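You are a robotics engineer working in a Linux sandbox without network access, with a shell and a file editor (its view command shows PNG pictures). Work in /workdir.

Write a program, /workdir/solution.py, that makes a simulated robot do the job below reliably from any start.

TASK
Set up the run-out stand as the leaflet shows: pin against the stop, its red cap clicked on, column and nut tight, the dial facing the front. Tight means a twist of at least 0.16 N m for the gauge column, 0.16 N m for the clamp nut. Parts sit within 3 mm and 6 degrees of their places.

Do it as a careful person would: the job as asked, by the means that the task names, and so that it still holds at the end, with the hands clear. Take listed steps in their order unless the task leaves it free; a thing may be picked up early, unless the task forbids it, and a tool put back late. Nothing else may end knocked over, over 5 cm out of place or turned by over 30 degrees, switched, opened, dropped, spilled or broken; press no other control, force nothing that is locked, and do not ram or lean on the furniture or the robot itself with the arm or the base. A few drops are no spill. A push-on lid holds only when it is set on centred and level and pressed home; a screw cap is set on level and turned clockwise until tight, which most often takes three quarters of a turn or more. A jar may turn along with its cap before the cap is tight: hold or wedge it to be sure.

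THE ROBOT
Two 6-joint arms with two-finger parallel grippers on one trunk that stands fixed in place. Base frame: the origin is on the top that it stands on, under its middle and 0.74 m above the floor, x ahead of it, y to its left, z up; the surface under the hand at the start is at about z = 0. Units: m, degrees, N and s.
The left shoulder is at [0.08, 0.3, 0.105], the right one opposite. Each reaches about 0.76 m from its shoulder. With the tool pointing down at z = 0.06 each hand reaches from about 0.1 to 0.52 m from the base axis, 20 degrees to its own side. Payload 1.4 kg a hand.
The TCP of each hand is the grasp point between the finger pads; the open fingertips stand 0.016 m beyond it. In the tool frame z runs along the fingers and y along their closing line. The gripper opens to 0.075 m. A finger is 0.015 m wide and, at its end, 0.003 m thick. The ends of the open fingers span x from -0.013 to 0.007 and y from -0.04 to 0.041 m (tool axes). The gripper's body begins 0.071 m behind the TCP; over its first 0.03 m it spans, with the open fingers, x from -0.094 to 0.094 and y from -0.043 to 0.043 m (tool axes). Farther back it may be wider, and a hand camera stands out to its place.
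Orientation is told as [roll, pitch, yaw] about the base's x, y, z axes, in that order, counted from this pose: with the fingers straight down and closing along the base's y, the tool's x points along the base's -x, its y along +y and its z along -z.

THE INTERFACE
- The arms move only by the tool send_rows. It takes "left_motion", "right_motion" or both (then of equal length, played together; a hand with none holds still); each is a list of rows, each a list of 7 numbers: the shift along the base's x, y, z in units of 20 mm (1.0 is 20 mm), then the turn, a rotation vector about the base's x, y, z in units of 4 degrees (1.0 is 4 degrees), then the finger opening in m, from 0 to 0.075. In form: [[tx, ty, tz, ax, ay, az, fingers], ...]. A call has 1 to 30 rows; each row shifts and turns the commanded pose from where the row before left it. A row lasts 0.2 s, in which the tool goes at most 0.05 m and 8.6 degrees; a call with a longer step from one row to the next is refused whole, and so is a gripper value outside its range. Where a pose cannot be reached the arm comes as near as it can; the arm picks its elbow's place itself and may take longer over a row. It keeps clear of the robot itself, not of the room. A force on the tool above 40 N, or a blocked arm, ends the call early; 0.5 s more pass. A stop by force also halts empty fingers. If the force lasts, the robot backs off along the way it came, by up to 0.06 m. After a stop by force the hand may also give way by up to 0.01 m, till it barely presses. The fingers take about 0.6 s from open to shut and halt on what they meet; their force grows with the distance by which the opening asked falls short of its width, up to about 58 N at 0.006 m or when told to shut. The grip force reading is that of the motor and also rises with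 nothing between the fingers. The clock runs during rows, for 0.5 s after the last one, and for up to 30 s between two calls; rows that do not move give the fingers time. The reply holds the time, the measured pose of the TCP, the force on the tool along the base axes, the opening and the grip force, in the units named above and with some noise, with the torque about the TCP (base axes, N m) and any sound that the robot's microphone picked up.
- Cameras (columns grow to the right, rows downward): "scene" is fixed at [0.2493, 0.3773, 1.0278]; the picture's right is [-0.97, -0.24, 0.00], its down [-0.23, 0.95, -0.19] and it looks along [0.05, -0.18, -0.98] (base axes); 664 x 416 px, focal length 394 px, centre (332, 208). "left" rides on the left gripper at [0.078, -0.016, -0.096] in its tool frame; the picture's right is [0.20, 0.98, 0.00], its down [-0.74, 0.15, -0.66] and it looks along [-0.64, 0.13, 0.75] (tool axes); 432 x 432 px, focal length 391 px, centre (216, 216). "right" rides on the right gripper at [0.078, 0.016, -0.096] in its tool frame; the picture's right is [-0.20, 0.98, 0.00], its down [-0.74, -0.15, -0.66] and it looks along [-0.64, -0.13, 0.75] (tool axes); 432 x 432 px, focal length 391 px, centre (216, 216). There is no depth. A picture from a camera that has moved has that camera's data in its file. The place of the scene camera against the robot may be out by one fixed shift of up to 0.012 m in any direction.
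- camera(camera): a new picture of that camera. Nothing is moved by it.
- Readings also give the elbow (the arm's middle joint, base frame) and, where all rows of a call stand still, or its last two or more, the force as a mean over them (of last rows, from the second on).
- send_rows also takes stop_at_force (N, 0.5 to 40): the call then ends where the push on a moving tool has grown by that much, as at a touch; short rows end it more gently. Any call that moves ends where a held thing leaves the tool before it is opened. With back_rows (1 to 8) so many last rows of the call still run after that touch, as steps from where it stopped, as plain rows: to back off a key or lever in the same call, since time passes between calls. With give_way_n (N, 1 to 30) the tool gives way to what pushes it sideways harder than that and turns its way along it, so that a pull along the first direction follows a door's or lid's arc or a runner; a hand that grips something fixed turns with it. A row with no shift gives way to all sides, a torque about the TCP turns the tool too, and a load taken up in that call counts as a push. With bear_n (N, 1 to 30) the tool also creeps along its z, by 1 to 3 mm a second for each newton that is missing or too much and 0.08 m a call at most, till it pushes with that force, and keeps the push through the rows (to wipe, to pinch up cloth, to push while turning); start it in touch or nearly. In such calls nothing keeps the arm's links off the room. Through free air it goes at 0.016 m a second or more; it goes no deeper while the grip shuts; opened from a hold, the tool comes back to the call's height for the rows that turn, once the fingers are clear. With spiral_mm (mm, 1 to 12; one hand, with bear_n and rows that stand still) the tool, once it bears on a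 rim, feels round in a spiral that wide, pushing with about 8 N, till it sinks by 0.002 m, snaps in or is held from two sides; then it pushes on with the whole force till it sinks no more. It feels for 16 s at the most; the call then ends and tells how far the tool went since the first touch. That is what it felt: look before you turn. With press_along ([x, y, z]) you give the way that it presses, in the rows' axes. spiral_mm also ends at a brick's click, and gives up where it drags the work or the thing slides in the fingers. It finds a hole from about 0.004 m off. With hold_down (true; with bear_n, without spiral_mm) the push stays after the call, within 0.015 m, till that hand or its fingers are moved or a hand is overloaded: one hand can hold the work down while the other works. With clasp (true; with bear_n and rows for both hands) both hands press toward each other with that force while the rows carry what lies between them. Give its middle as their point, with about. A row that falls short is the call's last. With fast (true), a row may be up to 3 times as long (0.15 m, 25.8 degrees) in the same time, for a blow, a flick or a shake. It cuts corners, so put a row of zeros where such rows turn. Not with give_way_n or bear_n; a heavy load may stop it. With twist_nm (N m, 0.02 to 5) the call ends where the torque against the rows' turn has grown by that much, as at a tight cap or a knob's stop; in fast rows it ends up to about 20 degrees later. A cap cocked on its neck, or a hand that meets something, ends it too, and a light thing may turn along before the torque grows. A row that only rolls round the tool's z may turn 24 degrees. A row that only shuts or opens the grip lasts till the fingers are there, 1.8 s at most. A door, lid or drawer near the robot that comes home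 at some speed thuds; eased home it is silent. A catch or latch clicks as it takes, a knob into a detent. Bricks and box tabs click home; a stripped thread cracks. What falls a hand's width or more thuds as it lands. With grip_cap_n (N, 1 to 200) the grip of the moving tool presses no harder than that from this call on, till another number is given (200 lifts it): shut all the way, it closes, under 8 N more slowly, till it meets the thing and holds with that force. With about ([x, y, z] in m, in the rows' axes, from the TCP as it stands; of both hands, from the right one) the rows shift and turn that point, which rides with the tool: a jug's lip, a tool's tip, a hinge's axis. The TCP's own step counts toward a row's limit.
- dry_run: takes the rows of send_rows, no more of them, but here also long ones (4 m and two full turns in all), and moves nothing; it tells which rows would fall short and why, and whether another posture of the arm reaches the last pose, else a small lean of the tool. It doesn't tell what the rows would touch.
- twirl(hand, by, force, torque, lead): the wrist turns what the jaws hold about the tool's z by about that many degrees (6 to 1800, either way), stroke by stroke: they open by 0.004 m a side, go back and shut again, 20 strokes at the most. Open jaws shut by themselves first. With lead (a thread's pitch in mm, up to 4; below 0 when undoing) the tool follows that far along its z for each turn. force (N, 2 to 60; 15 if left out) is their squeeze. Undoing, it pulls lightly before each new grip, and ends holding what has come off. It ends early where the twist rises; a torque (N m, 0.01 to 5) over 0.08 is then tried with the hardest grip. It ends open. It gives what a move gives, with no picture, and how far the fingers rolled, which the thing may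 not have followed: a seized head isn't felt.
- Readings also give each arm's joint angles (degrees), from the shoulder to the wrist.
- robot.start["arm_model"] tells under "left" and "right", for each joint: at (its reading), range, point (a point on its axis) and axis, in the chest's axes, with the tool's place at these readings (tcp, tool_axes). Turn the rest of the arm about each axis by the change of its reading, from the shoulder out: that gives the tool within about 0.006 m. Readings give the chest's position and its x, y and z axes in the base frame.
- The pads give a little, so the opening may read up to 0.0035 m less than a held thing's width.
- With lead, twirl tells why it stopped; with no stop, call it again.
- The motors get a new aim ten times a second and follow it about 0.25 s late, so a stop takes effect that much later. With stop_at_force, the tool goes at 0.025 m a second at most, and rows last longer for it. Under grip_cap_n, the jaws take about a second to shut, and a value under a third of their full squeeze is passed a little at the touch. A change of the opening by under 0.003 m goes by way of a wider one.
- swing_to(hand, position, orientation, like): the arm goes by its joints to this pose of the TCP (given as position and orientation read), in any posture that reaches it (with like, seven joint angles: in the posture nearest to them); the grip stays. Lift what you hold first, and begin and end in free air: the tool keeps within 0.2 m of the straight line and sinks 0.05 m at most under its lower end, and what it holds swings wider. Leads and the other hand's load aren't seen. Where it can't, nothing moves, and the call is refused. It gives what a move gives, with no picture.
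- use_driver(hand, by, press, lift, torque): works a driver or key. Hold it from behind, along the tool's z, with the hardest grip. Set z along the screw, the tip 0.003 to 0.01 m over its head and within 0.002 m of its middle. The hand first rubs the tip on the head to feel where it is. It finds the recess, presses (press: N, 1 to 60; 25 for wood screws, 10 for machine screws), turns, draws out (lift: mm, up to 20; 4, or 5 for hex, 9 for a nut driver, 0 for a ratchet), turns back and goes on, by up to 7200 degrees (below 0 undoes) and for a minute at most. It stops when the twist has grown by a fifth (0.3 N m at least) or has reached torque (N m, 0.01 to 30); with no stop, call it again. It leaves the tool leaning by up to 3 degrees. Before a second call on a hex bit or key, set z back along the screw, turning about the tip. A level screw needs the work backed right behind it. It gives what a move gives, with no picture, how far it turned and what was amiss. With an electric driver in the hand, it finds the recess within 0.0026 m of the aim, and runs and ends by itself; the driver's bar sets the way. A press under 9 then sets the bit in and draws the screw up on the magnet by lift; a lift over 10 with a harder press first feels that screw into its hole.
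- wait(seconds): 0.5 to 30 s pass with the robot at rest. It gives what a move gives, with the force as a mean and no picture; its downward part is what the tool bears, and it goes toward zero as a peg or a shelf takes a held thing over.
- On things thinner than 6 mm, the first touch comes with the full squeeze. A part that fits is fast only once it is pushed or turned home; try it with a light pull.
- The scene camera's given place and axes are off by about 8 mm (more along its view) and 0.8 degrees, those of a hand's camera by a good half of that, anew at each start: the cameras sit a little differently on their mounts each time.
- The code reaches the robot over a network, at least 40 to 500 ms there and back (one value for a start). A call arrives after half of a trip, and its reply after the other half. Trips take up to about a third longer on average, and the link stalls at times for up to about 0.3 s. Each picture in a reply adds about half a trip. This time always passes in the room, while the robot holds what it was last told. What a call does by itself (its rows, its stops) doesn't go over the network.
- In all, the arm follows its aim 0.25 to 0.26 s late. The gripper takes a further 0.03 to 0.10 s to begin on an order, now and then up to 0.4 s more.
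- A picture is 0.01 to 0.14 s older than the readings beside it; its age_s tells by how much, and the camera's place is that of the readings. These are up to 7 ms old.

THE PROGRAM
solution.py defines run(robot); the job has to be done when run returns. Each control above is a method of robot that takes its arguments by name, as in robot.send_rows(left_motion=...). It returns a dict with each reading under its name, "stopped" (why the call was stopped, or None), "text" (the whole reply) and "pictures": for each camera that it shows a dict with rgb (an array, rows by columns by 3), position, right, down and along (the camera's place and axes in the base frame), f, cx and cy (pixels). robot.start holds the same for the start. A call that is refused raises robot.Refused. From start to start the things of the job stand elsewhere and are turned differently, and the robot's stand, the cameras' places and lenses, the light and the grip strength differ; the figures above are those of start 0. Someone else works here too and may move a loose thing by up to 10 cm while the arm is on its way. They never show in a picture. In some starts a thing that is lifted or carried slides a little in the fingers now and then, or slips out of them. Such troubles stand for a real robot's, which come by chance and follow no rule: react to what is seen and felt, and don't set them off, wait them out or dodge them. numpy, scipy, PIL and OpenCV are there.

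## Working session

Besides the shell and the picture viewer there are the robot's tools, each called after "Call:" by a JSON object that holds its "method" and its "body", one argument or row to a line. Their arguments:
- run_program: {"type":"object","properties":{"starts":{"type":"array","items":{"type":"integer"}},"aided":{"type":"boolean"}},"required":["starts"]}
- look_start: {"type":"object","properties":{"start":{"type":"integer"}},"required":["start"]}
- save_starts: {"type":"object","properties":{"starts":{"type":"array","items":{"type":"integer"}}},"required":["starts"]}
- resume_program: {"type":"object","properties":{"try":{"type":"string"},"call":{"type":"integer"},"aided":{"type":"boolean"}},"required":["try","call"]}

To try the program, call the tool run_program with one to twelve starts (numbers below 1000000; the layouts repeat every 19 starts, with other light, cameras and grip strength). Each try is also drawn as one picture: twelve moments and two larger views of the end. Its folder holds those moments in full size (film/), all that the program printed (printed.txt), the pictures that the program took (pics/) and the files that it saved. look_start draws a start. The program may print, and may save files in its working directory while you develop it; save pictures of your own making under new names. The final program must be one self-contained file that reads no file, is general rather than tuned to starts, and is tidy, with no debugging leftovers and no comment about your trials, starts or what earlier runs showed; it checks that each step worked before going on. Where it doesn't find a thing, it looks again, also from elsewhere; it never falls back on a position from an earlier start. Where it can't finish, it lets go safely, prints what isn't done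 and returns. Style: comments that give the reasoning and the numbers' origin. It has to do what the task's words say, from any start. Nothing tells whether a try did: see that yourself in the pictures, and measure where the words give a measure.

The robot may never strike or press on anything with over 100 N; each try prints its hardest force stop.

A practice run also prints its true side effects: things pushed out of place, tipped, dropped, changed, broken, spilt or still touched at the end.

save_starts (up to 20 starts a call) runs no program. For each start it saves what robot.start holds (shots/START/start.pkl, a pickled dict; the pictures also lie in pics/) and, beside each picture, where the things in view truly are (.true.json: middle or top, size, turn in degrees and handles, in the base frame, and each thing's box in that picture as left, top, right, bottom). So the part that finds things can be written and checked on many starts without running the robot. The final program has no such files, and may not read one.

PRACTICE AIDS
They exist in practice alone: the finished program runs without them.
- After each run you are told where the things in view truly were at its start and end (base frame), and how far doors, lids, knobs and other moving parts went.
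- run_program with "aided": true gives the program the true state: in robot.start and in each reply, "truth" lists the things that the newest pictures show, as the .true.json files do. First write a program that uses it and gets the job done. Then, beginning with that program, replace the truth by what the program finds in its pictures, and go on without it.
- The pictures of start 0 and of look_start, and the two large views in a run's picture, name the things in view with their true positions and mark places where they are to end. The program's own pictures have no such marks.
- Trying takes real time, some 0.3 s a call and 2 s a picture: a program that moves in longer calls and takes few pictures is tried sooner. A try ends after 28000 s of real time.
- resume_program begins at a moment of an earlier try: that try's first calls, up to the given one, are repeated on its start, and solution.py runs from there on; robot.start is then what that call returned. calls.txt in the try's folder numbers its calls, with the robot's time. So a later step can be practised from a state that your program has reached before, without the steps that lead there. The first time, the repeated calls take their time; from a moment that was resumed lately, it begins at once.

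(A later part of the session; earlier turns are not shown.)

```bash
        for view, thing in itertools.product(views, bench.loose(LEAFLET)):
            bench.sight(view, thing)
        # Large things go first, so that small ones are not taken for their corners.
        kinds = [HOLDER, STOP, SLEEVE, CAP, ARM, VEE, VEE, COLUMN, NUT, PIN, DIAL, ROD] + [LEAFLET] * (not bench.loose(LEAFLET))
        missing = [Thing(kind) for kind in kinds]
        missing = [thing for thing in missing if thing.kind in HOLES or not self.upright(thing, views, bench.SURE)]
        for holder in bench.poses(HOLDER):
            bench.unsure.fill(Shape().block((-88, -35, 0), (88, 35, 165)), holder)
            views += filter(None, [bench.inspect(holder[:3, 3] + 0.08 * Z, heading, 55, 0.27) for heading in (-35, 35)])
        missing = [thing for thing in missing if not self.upright(thing, views, bench.SURE if thing.kind not in HOLES else bench.GOOD)]
        if missing:
            views += self.sweep(self.FAR)
            missing = [thing for thing in missing if not self.upright(thing, views, bench.GOOD)]
        for thing in missing:
            if thing.kind is not LEAFLET and not self.anyhow(thing, views, hand.arm.foot, self.REACH, bench.GOOD):
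                self.again(thing, bench.pose(bench.plate))
        bench.unsure = Shape()
        self.calibrate(scene)
        self.note_spots(views)

    def calibrate(self, scene):
        """See the plate from seven sides, which tells the errors of all joints apart; then place the scene camera."""
        bench = self.bench
        for heading, slant, distance, y in ((0, 35, 0.26, 0), (70, 35, 0.22, 0), (60, 55, 0.16, 20), (0, 10, 0.2, 0),
                                            (0, 60, 0.18, -33), (-60, 55, 0.16, 20), (-90, 35, 0.2, 0)):
            view = bench.inspect(apply(bench.pose(bench.plate), MM * np.array([0, y, SEAT])), heading, slant, distance)
            if view and not bench.sight(view, bench.plate):
                self.again(bench.plate, bench.pose(bench.plate))
                scene = bench.scene()
        log('errors', self.survey.errors / DEG, six(offset(self.hand.nominal, self.survey.mount)))  #dbg
        eye, plate = camera_pose(scene.picture), bench.pose(bench.plate)
        match = scene.match(PLATE.shape, inv(eye) @ plate, doubt([20, 20, 10], [0.6, 0.6, 2]), bench.solids([bench.plate], eye))
        if match and match.score > bench.SURE:
            bench.scene_eye = plate @ inv(match.pose)
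        if match: log('scene eye', '%.2f' % match.score, six(offset(inv(eye) @ plate, match.pose)))  #dbg

    def again(self, thing, last, hints=()):
        """Find a thing that has been moved or has fallen: first round its last pose, then everywhere."""
        bench, near, views = self.bench, last[:3, 3] * [1, 1, 0], []
        riders = {other: inv(last) @ bench.pose(other) for other in bench.things if thing.kind is HOLDER and bench.sunk(other)}
        riders.update({other: other.seat for other in bench.fitted() if thing is bench.plate})
        tall = max(corners[:, 2].max() for corners in thing.kind.shape.corners) if thing.kind not in HOLES else 0.03
        bench.unsure = Shape().lathe([(130, 0, 0), (130, tall / MM, 0)], near / MM)
        bench.things = [other for other in bench.things if other is not thing and other not in riders]
        for other, pose in riders.items():
            bench.unsure.fill(other.kind.shape, last @ pose)
        hints = [(pose, doubt(2.5, 3)) for pose in hints]

        def found():
            for sides in (-30, 30), (-80, 80, 0):
                views.extend(filter(None, [bench.inspect(near + 0.02 * Z, side, 35 if side else 10, 0.28) for side in sides]))
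                if self.anyhow(thing, views, near, 0.17, bench.SURE, hints):
                    return True
            if self.anyhow(thing, views, near, 0.17, bench.SURE, lean=8):
                return True
            views.extend(self.sweep(self.NEAR) + self.sweep(self.FAR))
            return self.anyhow(thing, views, self.hand.arm.foot, self.REACH, bench.GOOD, hints, 5)

        try:
            if not found():
                raise Setback('the %s is not to be found' % thing.kind.name)
        finally:
            bench.things += riders
            bench.unsure = Shape()
        for other, pose in riders.items():
            if other.seat is None:
                self.choose(other, self.in_holder(other), views, bench.FAINT)
'''
s=s.replace("""    rows, columns = np.nonzero(cv2.blur(paint, (9, 9)) > 0.3)
    if not len(rows):
        return []
""","""    rows, columns = np.nonzero(cv2.blur(paint, (9, 9)) > 0.3)
""")
s=s.replace("    spots = spots[wanted(spots)]\n","    spots = spots[wanted(spots)] if len(spots) else spots\n")
open(p,'w').write(s)
E
cat > src/h_fitter.py <<'E'


# ---------------------------------------------------------------- picking up and fitting

BACK = at(0, 0, -45)        # from here the camera sees a part just beyond the fingertips
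PLAY = 0.02                 # how much wider than a part the fingers come to it
HOVER = 0.014               # the gap at which a part is first held over its place


class Planner:
    """Finds grips that serve at both ends of a carry, and rests for a change of grip where there are none."""
    REGRIP = 5.0        # the cost of one more carry

    def __init__(self, bench, thing, grips):
        self.bench, self.thing, self.kind, self.grips = bench, thing, thing.kind, grips
        self.poses, self.widths, self.liking = map(np.array, zip(*grips))
        self.spaces = {(width, play): bench.space(width + play, False, [thing])
                       for width in set(self.widths) for play in (PLAY, PLAY / 2)}

    def access(self, place, play, through=True):
        """For each grip and each turn of the part, what it costs to have the hand on it at a place.

        With through, the way in and out counts too, and whether the camera sees the part from there.
        """
        poses = place.pose @ self.kind.turns @ self.poses[:, None]
        costs, out = np.full(poses.shape[:2], np.inf), (place.depth + HOVER) * place.way
        for width in set(self.widths):
            space = self.spaces[width, play]
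            ok = (self.widths == width)[:, None] & (poses[..., 2, 2] < 0.1) & (abs(poses[..., 2, 1]) < 0.6)
            costs[ok] = space.cost(poses[ok][:, None])
            ok &= costs < np.inf
            if through and ok.any():
                T, survey = poses[ok], self.bench.survey
                costs[ok] += space.cost(np.stack([shifted(T, out / 2), shifted(T, out), T @ at(0, 0, -22), T @ BACK], 1))
                costs[ok] += 1.5 * space.obstacles.hides(T[:, :3, 3], (T @ BACK @ survey.mount)[:, :3, 3])
                costs[ok] += 0.3 * abs(survey.motor_joints(T)[:, 4:]).sum(1)
        return costs

    def seating(self, goal):
        """The same for the part's final place; what is screwed on needs room for a long clockwise stroke."""
        costs = self.access(goal, PLAY / 2)
        if self.kind in SCREWED:
            free = self.access(goal, PLAY, False) < 2
            run = np.cumprod([np.roll(free, steps, 1) for steps in range(12)], 0).sum(0)
            costs += np.where(run > 3, 0.7 * (12 - run), np.inf)
        return costs

    def picks(self, taking, setting):
        """Grips, each with a turn of the part as it lies, best first."""
        total = taking + setting[:, None]
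        order = zip(*np.unravel_index(np.argsort(total, None)[:20], total.shape))
        return [(self.grips[g], self.kind.turns[i]) for g, i in order if total[g, i] < np.inf]

    def first_leg(self, start, goal):
        """The place to which the part goes next, and the picks that get it there."""
        taking, setting = self.access(start, PLAY), self.seating(goal).min(1) + self.liking
        direct = (taking.min(1) + setting).min()
        rests = self.bench.rests(self.thing) if direct > self.REGRIP + 3 else []
        log(' plan', self.kind.name, 'direct %.1f' % direct, len(rests))  #dbg
        if rests:
            holds = np.array([self.access(rest, PLAY).min(1) for rest in rests])
            # Lying on its side, a round part may roll away.
            regrips = self.REGRIP + 3 * np.array([len(self.kind.turns) >= ROUND and abs(rest.pose[2, 2]) < 0.5 for rest in rests])
            onward = (holds + setting).min(1) + regrips
            hops = np.array([(hold + holds + 0.5 * self.liking).min(1) for hold in holds]) + regrips[:, None]
            for _ in range(2):
                onward = np.minimum(onward, (hops + onward).min(1))
            totals = (holds + taking.min(1) + 0.5 * self.liking).min(1) + onward
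            best = totals.argmin()
            log('   via %.1f' % totals[best], show(rests[best].pose))  #dbg
            if totals[best] < direct:
                return rests[best], self.picks(taking, holds[best] + 0.5 * self.liking)
        return goal, self.picks(taking, setting)


class Fitter:
    """Takes a part from where it is to its place."""
    PITCH = 0.00125         # of the M8 threads
    TWIST = 0.3             # nearly twice what is asked, as the torque is only reckoned from the motors

    def __init__(self, bench):
        self.bench, self.hand, self.survey = bench, bench.hand, bench.survey
        self.looked_for = None      # the part that a search has just found; a fainter match will do for it

    def grasp(self, thing, picks, out):
        """Close the fingers on a part, by the first of the picks that the arm can get to."""
        bench, hand = self.bench, self.hand
        bench.watch()
        for grip, turn in picks:
            T, gap = bench.pose(thing) @ turn @ grip.pose, min(OPEN, grip.width + PLAY)
            space, hand.opening = bench.space(max(gap, hand.gap)), gap
            if space.go(T @ BACK, then=[T, shifted(T, out)]):
                break
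        else:
            raise Setback('the arm cannot get at the ' + thing.kind.name)
        log(' pick', thing.kind.name, show(grip.pose), (hand.q / DEG).round())  #dbg
        least, self.looked_for = bench.GOOD - 0.05 if thing is self.looked_for else bench.SURE, None
        for _ in range(3):
            view = hand.look()
            match = bench.sight(view, thing, least)
            if not match:
                raise Missing(thing)
            pose = self.survey.camera(view.q) @ match.pose @ turn
            T = pose @ grip.pose
            if np.linalg.norm((T @ BACK)[:3, 3] - hand.tool[:3, 3]) < 0.008:
                break
            hand.line(T @ BACK)
        bench.watch(view)
        hand.line(shifted(T @ at(0, 0, -5), 0.005 * Z))
        hand.settle(shifted(T, 0.004 * Z), within=0.0008)       # leaning fingertips would wedge on the mat
        hand.line(T, 0.002)
        hold = inv(hand.tool) @ pose
        hand.grip(0)
        log('  gripped', hand.gap, hand.reply[hand.side + '_grip_force'], six(offset(inv(grip.pose), hold)))  #dbg
        if not -0.005 < hand.gap - grip.width < 0.002:
            hand.grip(gap)
            hand.line(T @ BACK)
            raise Missing(thing)
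        # The pads centre the part and square it up, but leave it as it was in their own plane.
        slid = offset(np.eye(4), hold @ grip.pose) * [1, 0, 1, 0, 1, 0]
        bench.held, bench.hold, hand.width = thing, nudge(np.eye(4), slid) @ inv(grip.pose), grip.width
        return T

    def check_hold(self, view):
        """See how the part lies in the fingers now; it may have slid between the pads."""
        bench = self.bench
        kind, to_part = bench.held.kind, carried(bench.hold)
        expected, screens = inv(self.survey.mount) @ bench.hold, bench.screens(view, [bench.held])
        best, least = None, bench.FAINT
        for mm, degrees in (1, 1.5), (4, 7):
            match = view.match(kind.shape, expected, to_part @ doubt([mm, 0.4, mm], [0.7, degrees, 0.7]) @ to_part.T, screens)
            if match and match.score > least:
                best, least = match, match.score + 0.05
        if best:
            log('  hold', 'score %.2f len %d' % (best.score, best.length), six(offset(np.eye(4), self.survey.mount @ best.pose @ inv(bench.hold))), self.hand.gap, snap('hold', view, [(kind.shape, best.pose)]))  #dbg
            bench.hold = self.survey.mount @ best.pose
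        else:
            log('  hold NOT SEEN', snap('hold', view, [(kind.shape, expected)]))  #dbg
            self.hand.grip(0)       # a new reading of the opening tells whether it is gone

    def plate_here(self, view):
        """The plate's pose as this very picture has it, so that what is left of the arm's errors cancels."""
        bench = self.bench
        stand, screens = bench.stand(), bench.screens(view, [bench.plate] + bench.fitted())
        expected, covariance = self.survey.expect(view.q, bench.plate.key)
        match = view.match(stand, expected, 2 * covariance + doubt([0.7, 0.7, 0.3], 0.1), screens)
        if match: log('  plate', 'score %.2f len %d' % (match.score, match.length), six(offset(expected, match.pose)), snap('plate', view, [(stand, match.pose)] + ([(bench.held.kind.shape, inv(self.survey.mount) @ bench.hold)] if bench.held else [])))  #dbg
        if not match or match.length < 60:      # too little of it is in view to tell
            return bench.pose(bench.plate)
        if match.score < bench.SURE:            # it may have been pushed along
            spread = doubt([5, 5, 0.3], [0.1, 0.1, 2])
            wide = view.match(stand, expected, covariance + spread, screens)
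            if wide and wide.score > max(bench.SURE, match.score + 0.12):
                log('  plate shifted', 'score %.2f' % wide.score, six(offset(expected, wide.pose)))  #dbg
                match = wide
                bench.enter(bench.plate, bench.pose(bench.plate), spread)
                self.survey.add(bench.plate.key, view.q, match)
            elif match.score < bench.FAINT:
                raise Missing(bench.plate)
        return self.survey.camera(view.q) @ match.pose

    def bring(self, places, final=False):
        """Carry the held part to just before the best of some places; gives that place and the part's turn."""
        bench, kind = self.bench, self.bench.held.kind
        bench.watch()
        planner = Planner(bench, bench.held, [Grip(inv(bench.hold), self.hand.width, 0)])
        costs = np.array([(planner.seating(place) if final else planner.access(place, PLAY / 2))[0] for place in places])
        for i, j in zip(*np.unravel_index(np.argsort(costs, None)[:6], costs.shape)):
            place, home = places[i], places[i].pose @ kind.turns[j] @ inv(bench.hold)
            if costs[i, j] < np.inf and bench.space().go(shifted(home, (place.depth + HOVER) * place.way), 0.025, [home]):
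                return place, kind.turns[j]
        raise Setback('the arm cannot bring the %s to its place' % kind.name)

    def line_up(self, seat):
        """Hold the part 4 mm before its place, by sight; gives the tool's pose at home and the way out."""
        bench, hand, kind = self.bench, self.hand, self.bench.held.kind
        for _ in range(5):
            view = hand.look()
            self.check_hold(view)
            plate = self.plate_here(view)
            home, way = plate @ seat @ inv(bench.hold), plate[:3, :3] @ kind.way
            near = shifted(home, (kind.depth + 0.004) * way)
            miss = difference(hand.tool @ bench.hold, near @ bench.hold)
            log('  miss', six(miss))  #dbg
            hand.settle(near, bench.hold[:3, 3])
            if np.linalg.norm(miss[:3]) < 0.0015:
                break
        return home, way

    def slide(self, home, way, depth, press):
        """Let the part go in, by short steps, till the arm trails by press; gives how far it stays short of home.

        The arm pushes with about 3.3 N for each millimetre that it trails.
        """
        hand, tip = self.hand, self.bench.hold[:3, 3]
        level = short = (apply(hand.tool, tip) - apply(home, tip)) @ way
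        hand.clicked = False
        while level > -press and short - level < press + 0.001 and not (hand.clicked and short < 0.003):
            before, level = level, max(-press, level - (0.005 if 0.004 < short < depth - 0.005 and short - level < 0.002 else 0.002))
            hand.line(shifted(home, level * way), 0.0025, shifted(home, before * way))
            miss = apply(hand.tool, tip) - apply(home, tip)
            short = miss @ way
            log('     slide level %.1f short %.1f' % (level / MM, short / MM), ((miss - way * short) / MM).round(1), six(difference(hand.tool, home))[3:], hand.force)  #dbg
        return short

    def insert(self, seat):
        """Put the held part into its place, or onto the start of its thread; gives its pose there."""
        bench, hand, kind = self.bench, self.hand, self.bench.held.kind
        press = 0.011 if kind is CAP else 0.003 if kind in SCREWED else 0.004
        enough = {COLUMN: 0.0045, NUT: 0.0075}.get(kind, 0.002)     # a thread takes 3 and 6 mm before the seat
        for attempt in range(4):
            home, way = self.line_up(seat)
            short = self.slide(home, way, kind.depth, press)
            if short > enough and attempt % 2:
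                hand.line(shifted(home, short * way))
                hand.send([hand.aim] * 3, bear_n=10, spiral_mm=3, press_along=(-way).tolist())
                log('   spiral', hand.reply['text'][-300:])  #dbg
                short = self.slide(hand.tool @ inv(bench.hold) if False else home, way, kind.depth, press)
            if short > enough:      # the part may be home all the same, if it has slid in the fingers
                self.check_hold(hand.look())
                short = (hand.tool @ bench.hold - home @ bench.hold)[:3, 3] @ way
            if short < enough:
                return home, way, short
            hand.line(shifted(home, (kind.depth + 0.008) * way), 0.005)
            hand.resume()
        raise Setback('the %s does not go into its place' % kind.name)
E
echo
```

```text
(no output)
```

```bash
cd /workdir && ls -la . src dev && wc -l src/*.py
```

```text
.:
total 116
drwxr-xr-x  9 agent agent  4096 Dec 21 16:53 .
drwxr-xr-x 22 root  root   4096 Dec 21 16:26 ..
drwxr-xr-x  2 agent agent  4096 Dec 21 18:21 dev
drwxr-xr-x  2 agent agent  4096 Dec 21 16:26 pics
drwxr-xr-x 43 agent agent  4096 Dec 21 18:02 runs
drwxr-xr-x 21 agent agent  4096 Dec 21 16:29 shots
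-rw-r--r--  1 agent agent 76775 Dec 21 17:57 solution.py
drwxr-xr-x  2 agent agent  4096 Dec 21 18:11 src
drwxr-xr-x  3 agent agent  4096 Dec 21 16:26 start0
drwxr-xr-x  2 agent agent  4096 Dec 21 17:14 tmp

dev:
total 264
drwxr-xr-x 2 agent agent  4096 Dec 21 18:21 .
drwxr-xr-x 9 agent agent  4096 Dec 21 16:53 ..
-rw-r--r-- 1 agent agent  6651 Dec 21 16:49 arm.py
-rw-r--r-- 1 agent agent  1821 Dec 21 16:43 ba.py
-rw-r--r-- 1 agent agent  2822 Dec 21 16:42 basefit.py
-rw-r--r-- 1 agent agent   618 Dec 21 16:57 build.py
-rw-r--r-- 1 agent agent   161 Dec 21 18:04 data.py
-rw-r--r-- 1 agent agent  1532 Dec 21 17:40 debug.py
-rw-r--r-- 1 agent agent  2039 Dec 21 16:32 explore_head.py
-rw-r--r-- 1 agent agent   514 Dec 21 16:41 fing0.py
-rw-r--r-- 1 agent agent  4655 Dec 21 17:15 fitparts.py
-rw-r--r-- 1 agent agent  1703 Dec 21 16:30 kin.py
-rw-r--r-- 1 agent agent 83854 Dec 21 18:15 lib.py
-rw-r--r-- 1 agent agent   864 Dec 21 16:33 mont.py
-rw-r--r-- 1 agent agent  3014 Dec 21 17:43 seed.py
-rw-r--r-- 1 agent agent   703 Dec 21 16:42 t1.py
-rw-r--r-- 1 agent agent   749 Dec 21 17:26 t10.py
-rw-r--r-- 1 agent agent  1758 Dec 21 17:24 t11.py
-rw-r--r-- 1 agent agent   761 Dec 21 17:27 t12.py
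-rw-r--r-- 1 agent agent  2022 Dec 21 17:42 t13.py
-rw-r--r-- 1 agent agent  1161 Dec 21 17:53 t14.py
-rw-r--r-- 1 agent agent   450 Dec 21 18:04 t15.py
-rw-r--r-- 1 agent agent  1028 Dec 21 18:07 t16.py
-rw-r--r-- 1 agent agent  1495 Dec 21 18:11 t17.py
-rw-r--r-- 1 agent agent  1220 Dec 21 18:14 t18.py
-rw-r--r-- 1 agent agent  2324 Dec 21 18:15 t19.py
-rw-r--r-- 1 agent agent  1285 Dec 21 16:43 t2.py
-rw-r--r-- 1 agent agent   815 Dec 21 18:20 t20.py
-rw-r--r-- 1 agent agent  1564 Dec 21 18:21 t21.py
-rw-r--r-- 1 agent agent  2739 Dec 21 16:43 t3.py
-rw-r--r-- 1 agent agent  1742 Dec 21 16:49 t4.py
-rw-r--r-- 1 agent agent  1517 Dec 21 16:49 t5.py
-rw-r--r-- 1 agent agent  1478 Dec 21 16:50 t6.py
-rw-r--r-- 1 agent agent  1132 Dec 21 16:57 t7.py
-rw-r--r-- 1 agent agent  2436 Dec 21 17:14 t8.py
-rw-r--r-- 1 agent agent  1092 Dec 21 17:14 t9.py
-rw-r--r-- 1 agent agent  9632 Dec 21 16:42 vis.py
-rw-r--r-- 1 agent agent  2785 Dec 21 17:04 x1.py
-rw-r--r-- 1 agent agent  1654 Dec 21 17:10 x2.py
-rw-r--r-- 1 agent agent   434 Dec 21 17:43 x3.py
-rw-r--r-- 1 agent agent  1715 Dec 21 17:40 x4.py
-rw-r--r-- 1 agent agent  2293 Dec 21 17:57 x5.py

src:
total 120
drwxr-xr-x 2 agent agent  4096 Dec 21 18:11 .
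drwxr-xr-x 9 agent agent  4096 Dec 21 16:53 ..
-rw-r--r-- 1 agent agent  9181 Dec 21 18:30 a_geometry.py
-rw-r--r-- 1 agent agent  9648 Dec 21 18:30 b_parts.py
-rw-r--r-- 1 agent agent  8691 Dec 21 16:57 c_arm.py
-rw-r--r-- 1 agent agent 10080 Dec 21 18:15 d_view.py
-rw-r--r-- 1 agent agent 17882 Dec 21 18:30 e_hand.py
-rw-r--r-- 1 agent agent  7514 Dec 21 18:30 f_bench.py
-rw-r--r-- 1 agent agent 17889 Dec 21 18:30 g_finder.py
-rw-r--r-- 1 agent agent 13196 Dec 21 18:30 h_fitter.py
  255 src/a_geometry.py
  189 src/b_parts.py
  172 src/c_arm.py
  176 src/d_view.py
  314 src/e_hand.py
  150 src/f_bench.py
  295 src/g_finder.py
  226 src/h_fitter.py
 1777 total
```

```bash
cd /workdir && cat src/a_geometry.py src/b_parts.py
```

```text
import functools
import itertools
from collections import namedtuple

import cv2
import numpy as np
from scipy.spatial import ConvexHull
from scipy.spatial.transform import Rotation

MM = 0.001
DEG = np.pi / 180
X, Y, Z = np.eye(3)
DOWN = np.diag([-1.0, 1.0, -1.0])       # the tool's axes at orientation [0, 0, 0]


class Setback(Exception):
    """A step did not go as planned; the text says what was seen or felt."""


class Missing(Setback):
    """A thing is not where the map has it."""

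    def __init__(self, thing):
        super().__init__('the %s is not where it was' % thing.kind.name)
        self.thing = thing


class Dropped(Setback):
    """The fingers have lost what they held."""


# ---------------------------------------------------------------- poses

def unit(v):
    v = np.asarray(v, float)
    return v / np.linalg.norm(v, axis=-1, keepdims=True)


def turn(vector):
    return cv2.Rodrigues(np.array(vector, float))[0]


def rotvec(R):
    return Rotation.from_matrix(R).as_rotvec()


def about(axis, degrees):
    return turn(degrees * DEG * np.asarray(axis))


def frame(R=None, p=(0, 0, 0)):
    T = np.eye(4)
    T[:3, 3] = p
    if R is not None:
        T[:3, :3] = R
    return T


def at(x=0, y=0, z=0, R=None):
    """A pose given in millimetres."""
    return frame(R, np.array([x, y, z]) * MM)


def inv(T):
    return frame(T[:3, :3].T, -T[:3, :3].T @ T[:3, 3])


def apply(T, points):
    return np.asarray(points, float) @ T[:3, :3].T + T[:3, 3]


def shifted(T, shift):
    """One pose or a stack of them, moved along the outer axes."""
    T = T.copy()
    T[..., :3, 3] += shift
    return T


def nudge(T, step):
    """T after a shift and a turn (six numbers) in its own axes."""
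    return T @ frame(turn(step[3:]), step[:3])


def offset(A, B):
    """The six numbers that nudge A into B."""
    D = inv(A) @ B
    return np.r_[D[:3, 3], rotvec(D[:3, :3])]


def difference(A, B):
    """The shift and the turn from A to B in the outer axes."""
    return np.r_[B[:3, 3] - A[:3, 3], rotvec(B[:3, :3] @ A[:3, :3].T)]


def moved(T, step):
    """T after a shift and a turn about its own origin, both in the outer axes."""
    return frame(turn(step[3:]) @ T[:3, :3], T[:3, 3] + step[:3])


def between(A, B, share):
    return nudge(A, share * offset(A, B))


def angle(a, b):
    """Between two unit vectors, in degrees."""
    return np.arccos(np.clip(a @ b, -1, 1)) / DEG


def bearing(v):
    return np.arctan2(v[1], v[0]) / DEG


def doubt(mm, degrees):
    """The covariance of a nudge, from standard deviations."""
    return np.diag(np.r_[np.broadcast_to(mm, 3) * MM, np.broadcast_to(degrees, 3) * DEG] ** 2)


def in_axes(covariance, R):
    """The same covariance for a body whose axes are the columns of R."""
    both = np.kron(np.eye(2), R)
    return both.T @ covariance @ both


def carried(T):
    """What a nudge of a frame does to a body that lies at T in it, in the body's axes."""
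    R = T[:3, :3]
    return np.block([[R.T, (np.cross(np.eye(3), T[:3, 3]) @ R).T], [np.zeros((3, 3)), R.T]])


# ---------------------------------------------------------------- shapes

class Shape:
    """The edges that a camera can see of a body, and the convex solids that it fills.

    It is built in millimetres and kept in metres.
    """
    PLANES = 14         # enough for a twelve-sided stand-in for a cylinder

    def __init__(self, spacing=1.5):
        self.spacing = spacing
        self.edges = np.zeros((0, 10))      # point, tangent, the point that must be in view, weight
        self.sides = np.zeros((0, 9))       # of round bodies: axis point, axis, radius, slope, weight
        self.solids = np.zeros((0, self.PLANES, 4))
        self.corners = []

    def _add_edge(self, points, tangents, lift, weight):
        rows = np.c_[points * MM, tangents, (points + lift) * MM, np.full(len(points), weight)]
        self.edges = np.r_[self.edges, rows]
        return self

    def line(self, a, b, lift=(0, 0, 0), weight=1.0):
        a, b = np.array(a, float), np.array(b, float)
        n = max(1, round(np.linalg.norm(b - a) / self.spacing))
        points = a + np.outer((np.arange(n) + 0.5) / n, b - a)
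        return self._add_edge(points, np.tile(unit(b - a), (n, 1)), lift, weight)

    def loop(self, points, lift=(0, 0, 0), weight=1.0):
        for a, b in zip(points, np.roll(points, -1, 0)):
            self.line(a, b, lift, weight)
        return self

    @staticmethod
    def _spokes(axis, n):
        u = unit(np.cross(axis, [0.6, 0.48, 0.64]))
        a = np.arange(n)[:, None] * 2 * np.pi / n
        return np.cos(a) * u + np.sin(a) * np.cross(axis, u)

    def ring(self, centre, radius, axis=Z, sunk=0.0, weight=1.0):
        """A circle; sunk is its depth below the face, as at the foot of a hole's chamfer."""
        spokes = self._spokes(axis, max(16, round(2 * np.pi * radius / self.spacing)))
        return self._add_edge(centre + radius * spokes, np.cross(axis, spokes), sunk * axis, weight)

    def solid(self, points):
        points = np.asarray(points, float) * MM
        planes = np.unique(ConvexHull(points).equations.round(6), axis=0)
        self.solids = np.r_[self.solids, planes[None, np.arange(self.PLANES) % len(planes)]]
        self.corners.append(points)
        return self

    def block(self, low, high):
        return self.solid(list(itertools.product(*zip(low, high))))

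    def prism(self, outline, along):
        """The edges of an outline drawn out along a vector."""
        near = np.asarray(outline, float)
        for point in near:
            self.line(point, point + along)
        return self.loop(near).loop(near + along)

    def box(self, low, high):
        (x0, y0, z0), (x1, y1, z1) = low, high
        self.prism([(x0, y0, z0), (x1, y0, z0), (x1, y1, z0), (x0, y1, z0)], (0, 0, z1 - z0))
        return self.block(low, high)

    def lathe(self, profile, origin=(0, 0, 0), axis=Z, weight=1.0):
        """A round body from (radius, height, weight of the rim there) along its side."""
        origin = np.asarray(origin, float)
        for radius, height, rim in profile:
            if rim:
                self.ring(origin + height * axis, radius, axis, weight=rim * weight)
        for (r0, h0, _), (r1, h1, _) in zip(profile, profile[1:]):
            if h1 - h0 < 0.5:
                continue
            n = max(1, round((h1 - h0) / self.spacing))
            s = (np.arange(n) + 0.5) / n
            centres = origin + np.outer(h0 + s * (h1 - h0), axis)
            self.sides = np.r_[self.sides, np.c_[centres * MM, np.tile(axis, (n, 1)), (r0 + s * (r1 - r0)) * MM,
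                                                 np.tile([(r1 - r0) / (h1 - h0), weight], (n, 1))]]
            spokes = self._spokes(axis, 12)
            self.solid(np.r_[origin + h0 * axis + r0 * spokes, origin + h1 * axis + r1 * spokes])
        return self

    def join(self, other, T):
        """Take in another shape that lies at T."""
        R, e, s = T[:3, :3].T, other.edges, other.sides
        self.edges = np.r_[self.edges, np.c_[apply(T, e[:, :3]), e[:, 3:6] @ R, apply(T, e[:, 6:9]), e[:, 9]]]
        self.sides = np.r_[self.sides, np.c_[apply(T, s[:, :3]), s[:, 3:6] @ R, s[:, 6:]]]
        return self.fill(other, T)

    def fill(self, other, T):
        """Take in only the solids of another shape."""
        self.solids = np.r_[self.solids, other.solids @ inv(T)]
        self.corners = self.corners + [apply(T, c) for c in other.corners]
        return self

    def distance(self, points):
        """From each point to the nearest solid; a little too small off the corners."""
        return (np.tensordot(points, self.solids[..., :3], (-1, -1)) + self.solids[..., 3]).max(-1).min(-1)

    def hides(self, points, eye, grow=-0.2 * MM):
        """Which of the points lie behind a solid, seen from the eye."""
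        normals, offsets = self.solids[..., :3], self.solids[..., 3] - grow
        start, end = (np.tensordot(p, normals, (-1, -1)) + offsets for p in (points, eye))
        with np.errstate(divide='ignore', invalid='ignore'):
            t = start / (start - end)
        enter = np.where(start > 0, np.where(end < 0, t, 2.0), 0.0).max(2)
        leave = np.where((end > 0) & (start <= 0), t, 1.0).min(2)
        return (enter < leave).any(1)

    def outline(self, eye):
        """Points, tangents and weights of the edges that are seen from the eye."""
        centre, axis = self.sides[:, :3], self.sides[:, 3:6]
        radius, slope, weight = self.sides[:, 6:].T[:, :, None]
        up = ((eye - centre) * axis).sum(1, keepdims=True)
        out = eye - centre - up * axis
        cos = (radius + slope * up) / np.linalg.norm(out, axis=1, keepdims=True)
        rows = [self.edges]
        for sin in np.sqrt(np.maximum(0, 1 - cos ** 2)) * [[[-1]], [[1]]]:
            spoke = cos * unit(out) + sin * np.cross(axis, unit(out))
            points = centre + radius * spoke
            rows.append(np.c_[points, unit(axis + slope * spoke), points, weight][abs(cos[:, 0]) < 1])
        rows = np.concatenate(rows)
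        rows = rows[~self.hides(rows[:, 6:9], eye)]
        return rows[:, :3], rows[:, 3:6], rows[:, 9]



# ---------------------------------------------------------------- the hand and the parts, in millimetres

# Cuts through a finger in tool axes: z, x at its back and front, y inside and outside from half the opening.
FINGER = np.array([(13.4, -4.8, 7.0, -0.2, 2.7), (-12.9, -28.6, 6.9, 0.7, 7.5), (-52, -62.7, 7.1, 3.2, 23.7)])
OPEN = 0.075


def fingers(gap):
    shape = Shape(2.5)
    for side in (-1, 1):
        cuts = [np.array([(x, side * (gap / 2 / MM + y), z) for x, y in ((back, i), (front, i), (front, o), (back, o))])
                for z, back, front, i, o in FINGER]
        shape.line(cuts[0][0], cuts[0][1]).line(cuts[0][1], cuts[0][2])
        for a, b in zip(cuts, cuts[1:]):
            shape.solid(np.r_[a, b]).line(a[0], b[0]).line(a[2], b[2]).line(a[1], b[1], weight=0.3)
    return shape


# The sizes of the parts were measured in close-ups of the hand cameras. Each part's frame lies in the middle
# of its foot. On the plate, x runs from the stop to the cap and y from the front to the back.
PLATE_TOP, PIN_LINE, SOCKET, DOWELS, ROD_HOLE, STUD = 22.0, -33.5, -85.2, 45.1, 8.5, 44.5
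HOLDER_TOP, DIAL_HUB = 46.0, 72.5


def base_plate():
    shape = Shape(4).box((-103.9, -65.8, 2.6), (103.9, 65.8, PLATE_TOP))
    shape.spacing = 1.5
    # What shows of a hole in the black plate is the foot of its 1.5 mm chamfer.
    shape.loop([(SOCKET + 8.5 * a, PIN_LINE + 8.5 * b, PLATE_TOP - 1.5) for a, b in ((-1, -1), (1, -1), (1, 1), (-1, 1))], 1.5 * Z)
    shape.ring((0, ROD_HOLE, PLATE_TOP - 1.5), 5.2, sunk=1.5)
    pegs = [(a * DOWELS, PIN_LINE + 13 * b, 3, 6.6) for a in (-1, 1) for b in (-1, 1)] + [(0, STUD, 4, 5.5)]
    for x, y, radius, height in pegs:
        shape.ring((x, y, PLATE_TOP + height), radius).block((x - 2, y - 2, PLATE_TOP), (x + 2, y + 2, PLATE_TOP + 6))
    return shape


def vee_block():
    outline = (-22, 0), (22, 0), (22, 40), (12, 40), (0, 28), (-12, 40), (-22, 40)
    shape = Shape().prism([(-13, y, z) for y, z in outline], 26 * X).block((-13, -22, 0), (13, 22, 28))
    for side in (-1, 1):
        shape.solid([(x, side * y, z) for x in (-13, 13) for y, z in ((0, 28), (22, 28), (22, 40), (12, 40))])
    return shape


def end_stop():
    return Shape().box((-8, -8, 0), (8, 8, 61.4))


def test_pin():
    return Shape(2.5).lathe([(6, 0.4, 1), (6, 137.8, 1), (4, 137.8, 0), (4, 149.5, 1)])


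def red_cap():
    return Shape().lathe([(18, 0, 1), (18, 13.1, 0.5), (15.3, 16.6, 0.5)])


def gauge_column():
    return Shape().lathe([(13.9, 0, 1), (13.7, 15, 1), (8, 15, 0.5), (8, 81.6, 1), (3.8, 81.6, 0), (3.8, 88.6, 0.5)])


def height_sleeve():
    return Shape().lathe([(12, 0, 1), (12, 50.7, 1)]).ring((0, 0, 50.2), 8.4, sunk=0.6)


def guide_rod():
    return Shape(2).lathe([(5, 0.5, 1), (5, 93.5, 1)])


def gauge_arm():
    shape = Shape(2.5).box((-15, -54, 0), (15, 54, 15.9))
    shape.spacing = 1.5
    for y, radius in ((38, 8.3), (2, 5.3), (-40, 4.2)):
        shape.ring((0, y, 14.9), radius, sunk=1).ring((0, y, 15.9), radius + 1, weight=0.5)
    return shape


def clamp_nut():
    return Shape().lathe([(8.5, 0, 1), (8.5, 9.5, 0), (15.8, 9.5, 1), (15.8, 20.3, 1)]).ring((0, 0, 20.3), 4.5, weight=0.5)


def dial_gauge():
    body = [(25, -9.6, 1), (28, -8.7, 0), (28, -3.6, 1), (27.5, -3.6, 0), (27.5, 9.5, 1)]
    stem = [(1.8, 0, 0.3), (1.8, 17.5, 0), (4, 17.5, 1), (4, 40.4, 0), (6.8, 40.4, 1), (6.8, 46, 0)]
    shape = Shape(2).lathe(body, (0, 0, DIAL_HUB), Y).ring((0, -9.9, DIAL_HUB), 1.9, Y, weight=0.5)
    return shape.lathe(stem).lathe([(3.9, 100, 0), (3.9, 108.5, 1)])


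def gauge_holder():
    return Shape(3).box((-88, -27, 0), (88, 27, HOLDER_TOP))


def leaflet():
    shape = Shape(6).prism([(-210, -96, 0), (-210, 96, 0), (-210, 39, 265)], 420 * X)
    shape.solid([(x, y, z) for x in (-210, 210) for y, z in ((-96, 0), (96, 0), (39, 265))])
    return shape


# pose: of the tool in the part's frame; width: of the part between the pads; cost: how much it is disliked.
Grip = namedtuple('Grip', 'pose width cost')
MAT, RED, BLUE, BRASS, GREY = range(5)      # grey stands for white and black too
STEEP = range(-10, 51, 10)


def grips(point, width, tilts, best, heading=0, deep=0, cost=0.0):
    """Grips that bring the pads, deep mm beyond the TCP, to a point of the part.

    The fingers lean by each tilt toward the heading; the camera then is under them.
    """
    return [Grip(at(*point, about(Z, heading) @ about(Y, -tilt) @ DOWN) @ at(0, 0, -deep), width * MM,
                 cost + abs(tilt - best) / 25) for tilt in tilts]


def makeshifts(point, width, deeps, heading=0):
    """Grips from all round, for a part that has fallen over; the nearer to the fingertips, the less sure."""
    return [grips(point, width, [tilt], tilt, heading, deep, 2 + deep / 8)[0] for tilt in range(0, 360, 10) for deep in deeps]


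class Kind:
    """One kind of thing, and how it is handled."""

    def __init__(self, name, shape, folds=1, flips=False, colour=GREY, falls=(), grips=(), depth=0, way=Z):
        self.name, self.shape, self.colour, self.grips = name, shape, colour, grips
        self.depth, self.way = depth * MM, way      # how far it slides home, and from which side of the plate
        points = np.concatenate([*shape.corners, shape.edges[:, :3]])
        self.middle = (points.min(0) + points.max(0)) / 2
        self.radius = np.linalg.norm(points - self.middle, axis=1).max()
        centred = frame(p=self.middle)
        self.turns = np.array([frame(about(Z, 360 * i / folds)) for i in range(folds)])     # that leave it the same
        if flips:
            self.turns = np.r_[self.turns, centred @ frame(about(X, 180)) @ inv(centred) @ self.turns]
        # How it can lie on the table, with its middle over the origin, and after how many degrees that looks the same.
        self.stances = []
        for R in [np.eye(3), *falls]:
            place = -R @ self.middle * [1, 1, 0] - (points @ R[2]).min() * Z * bool(self.stances)
            self.stances.append((frame(R, place), 360 / (self.turns[:, :3, :3] @ R[2] @ R[2] > 0.999).sum()))


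WALL = Shape().block((-900, 90, 0), (900, 300, 900))      # in the leaflet's frame: nothing behind it is safe
ROUND = 24
LYING, ON_EDGE, OVER = about(Y, 90), about(X, 90), about(Y, 180)
PLATE = Kind('base plate', base_plate())
HOLDER = Kind('holder', gauge_holder(), 2)
LEAFLET = Kind('leaflet', leaflet())
VEE = Kind('vee block', vee_block(), 2, falls=[LYING, ON_EDGE, OVER], depth=9,
           grips=grips((0, 0, 26), 44, STEEP, 5) + grips((0, 0, 22), 26, STEEP, 5, 90, cost=0.5)
           + makeshifts((0, 0, 22), 44, (3, 8)) + makeshifts((0, 0, 20), 26, (2, 7), 90))
STOP = Kind('end stop', end_stop(), 4, True, BRASS, [LYING], depth=11,
            grips=grips((0, 0, 46), 16, STEEP, 10) + makeshifts((0, 0, 42), 16, (8, 11)))
PIN = Kind('test pin', test_pin(), ROUND, falls=[LYING], depth=7,
           grips=[grip for z in (66, 76, 88) for grip in grips((0, 0, z), 12, range(35, 76, 10), 60, deep=6)
                  + grips((0, 0, z), 12, (-75, -65, -55), -65, deep=6, cost=0.5)] + makeshifts((0, 0, 76), 12, (10, 13)))
CAP = Kind('red cap', red_cap(), ROUND, colour=RED, falls=[OVER, LYING], depth=12, way=X,
           grips=grips((0, 0, 11), 36, (0, 20, 30, 35, 40, 50, 60, 70, 80), 70, deep=9)
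           + makeshifts((0, 0, 11), 36, (9,)) + makeshifts((0, 0, 6), 36, (9,)))
COLUMN = Kind('gauge column', gauge_column(), ROUND, falls=[about(Y, 94.2)], depth=7,
              grips=grips((0, 0, 62), 16, STEEP, 0) + makeshifts((0, 0, 45), 16, (6, 9)))
SLEEVE = Kind('height sleeve', height_sleeve(), ROUND, True, BLUE, [LYING], depth=74,
              grips=grips((0, 0, 36), 24, STEEP, 10) + grips((0, 0, 26), 24, STEEP, 10, cost=0.5)
              + makeshifts((0, 0, 32), 24, (4, 8)))
ROD = Kind('guide rod', guide_rod(), ROUND, True, falls=[LYING], depth=11,
           grips=grips((0, 0, 70), 10, STEEP, 20) + grips((0, 0, 80), 10, STEEP, 20) + makeshifts((0, 0, 66), 10, (11, 14)))
ARM = Kind('gauge arm', gauge_arm(), falls=[LYING, LYING.T], depth=23,
           grips=[grip for heading in (90, -90) for y in (-3, -25, 20)
                  for grip in grips((0, y, 11), 30, range(-30, 41, 10), 0, heading, 8, abs(y) / 20)])
NUT = Kind('clamp nut', clamp_nut(), ROUND, falls=[OVER, LYING], depth=7,
           grips=grips((0, 0, 15), 32, range(0, 41, 10), 0, deep=5) + makeshifts((0, 0, 15), 32, (6,)) + makeshifts((0, 0, 12), 32, (10,)))
DIAL = Kind('dial gauge', dial_gauge(), falls=[ON_EDGE, ON_EDGE.T], depth=40,
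            grips=grips((0, -2, DIAL_HUB), 56, range(0, 61, 10), 30, 90) + grips((0, 0, 75), 20, range(0, 61, 10), 30, cost=1)
            + grips((0, 0, 75), 20, range(0, 61, 10), 30, 180, cost=1) + makeshifts((0, -2, DIAL_HUB), 56, (7, 10), 90))

SCREWED = COLUMN, NUT
HOLES = {PIN: (62, 8), ROD: (8, 18), DIAL: (-62, 6)}      # along the holder, and the height of the hole's floor

# The leaflet's steps, with each part's place on the plate. A 12 mm pin lies 6 * sqrt(2) above the root of a vee.
SEAT = 22.6     # the plate's true top; its edge, which is what shows, is chamfered
PIN_HEIGHT = SEAT + 28 + 8.5
STEPS = [(VEE, at(-DOWELS, PIN_LINE, SEAT)),
         (VEE, at(DOWELS, PIN_LINE, SEAT)),
         (STOP, at(SOCKET, PIN_LINE, SEAT - 11.6)),
         (PIN, at(SOCKET + 8, PIN_LINE, PIN_HEIGHT, LYING)),
         (CAP, at(SOCKET + 8 + 138, PIN_LINE, PIN_HEIGHT, LYING)),
         (COLUMN, at(0, STUD, SEAT)),
         (SLEEVE, at(0, STUD, SEAT + 16.4)),
         (ROD, at(0, ROD_HOLE, SEAT - 11.6)),
         (ARM, at(0, STUD - 38, SEAT + 67)),
         (NUT, at(0, STUD, SEAT + 83)),
         (DIAL, at(0, PIN_LINE, PIN_HEIGHT + 6.4))]
```

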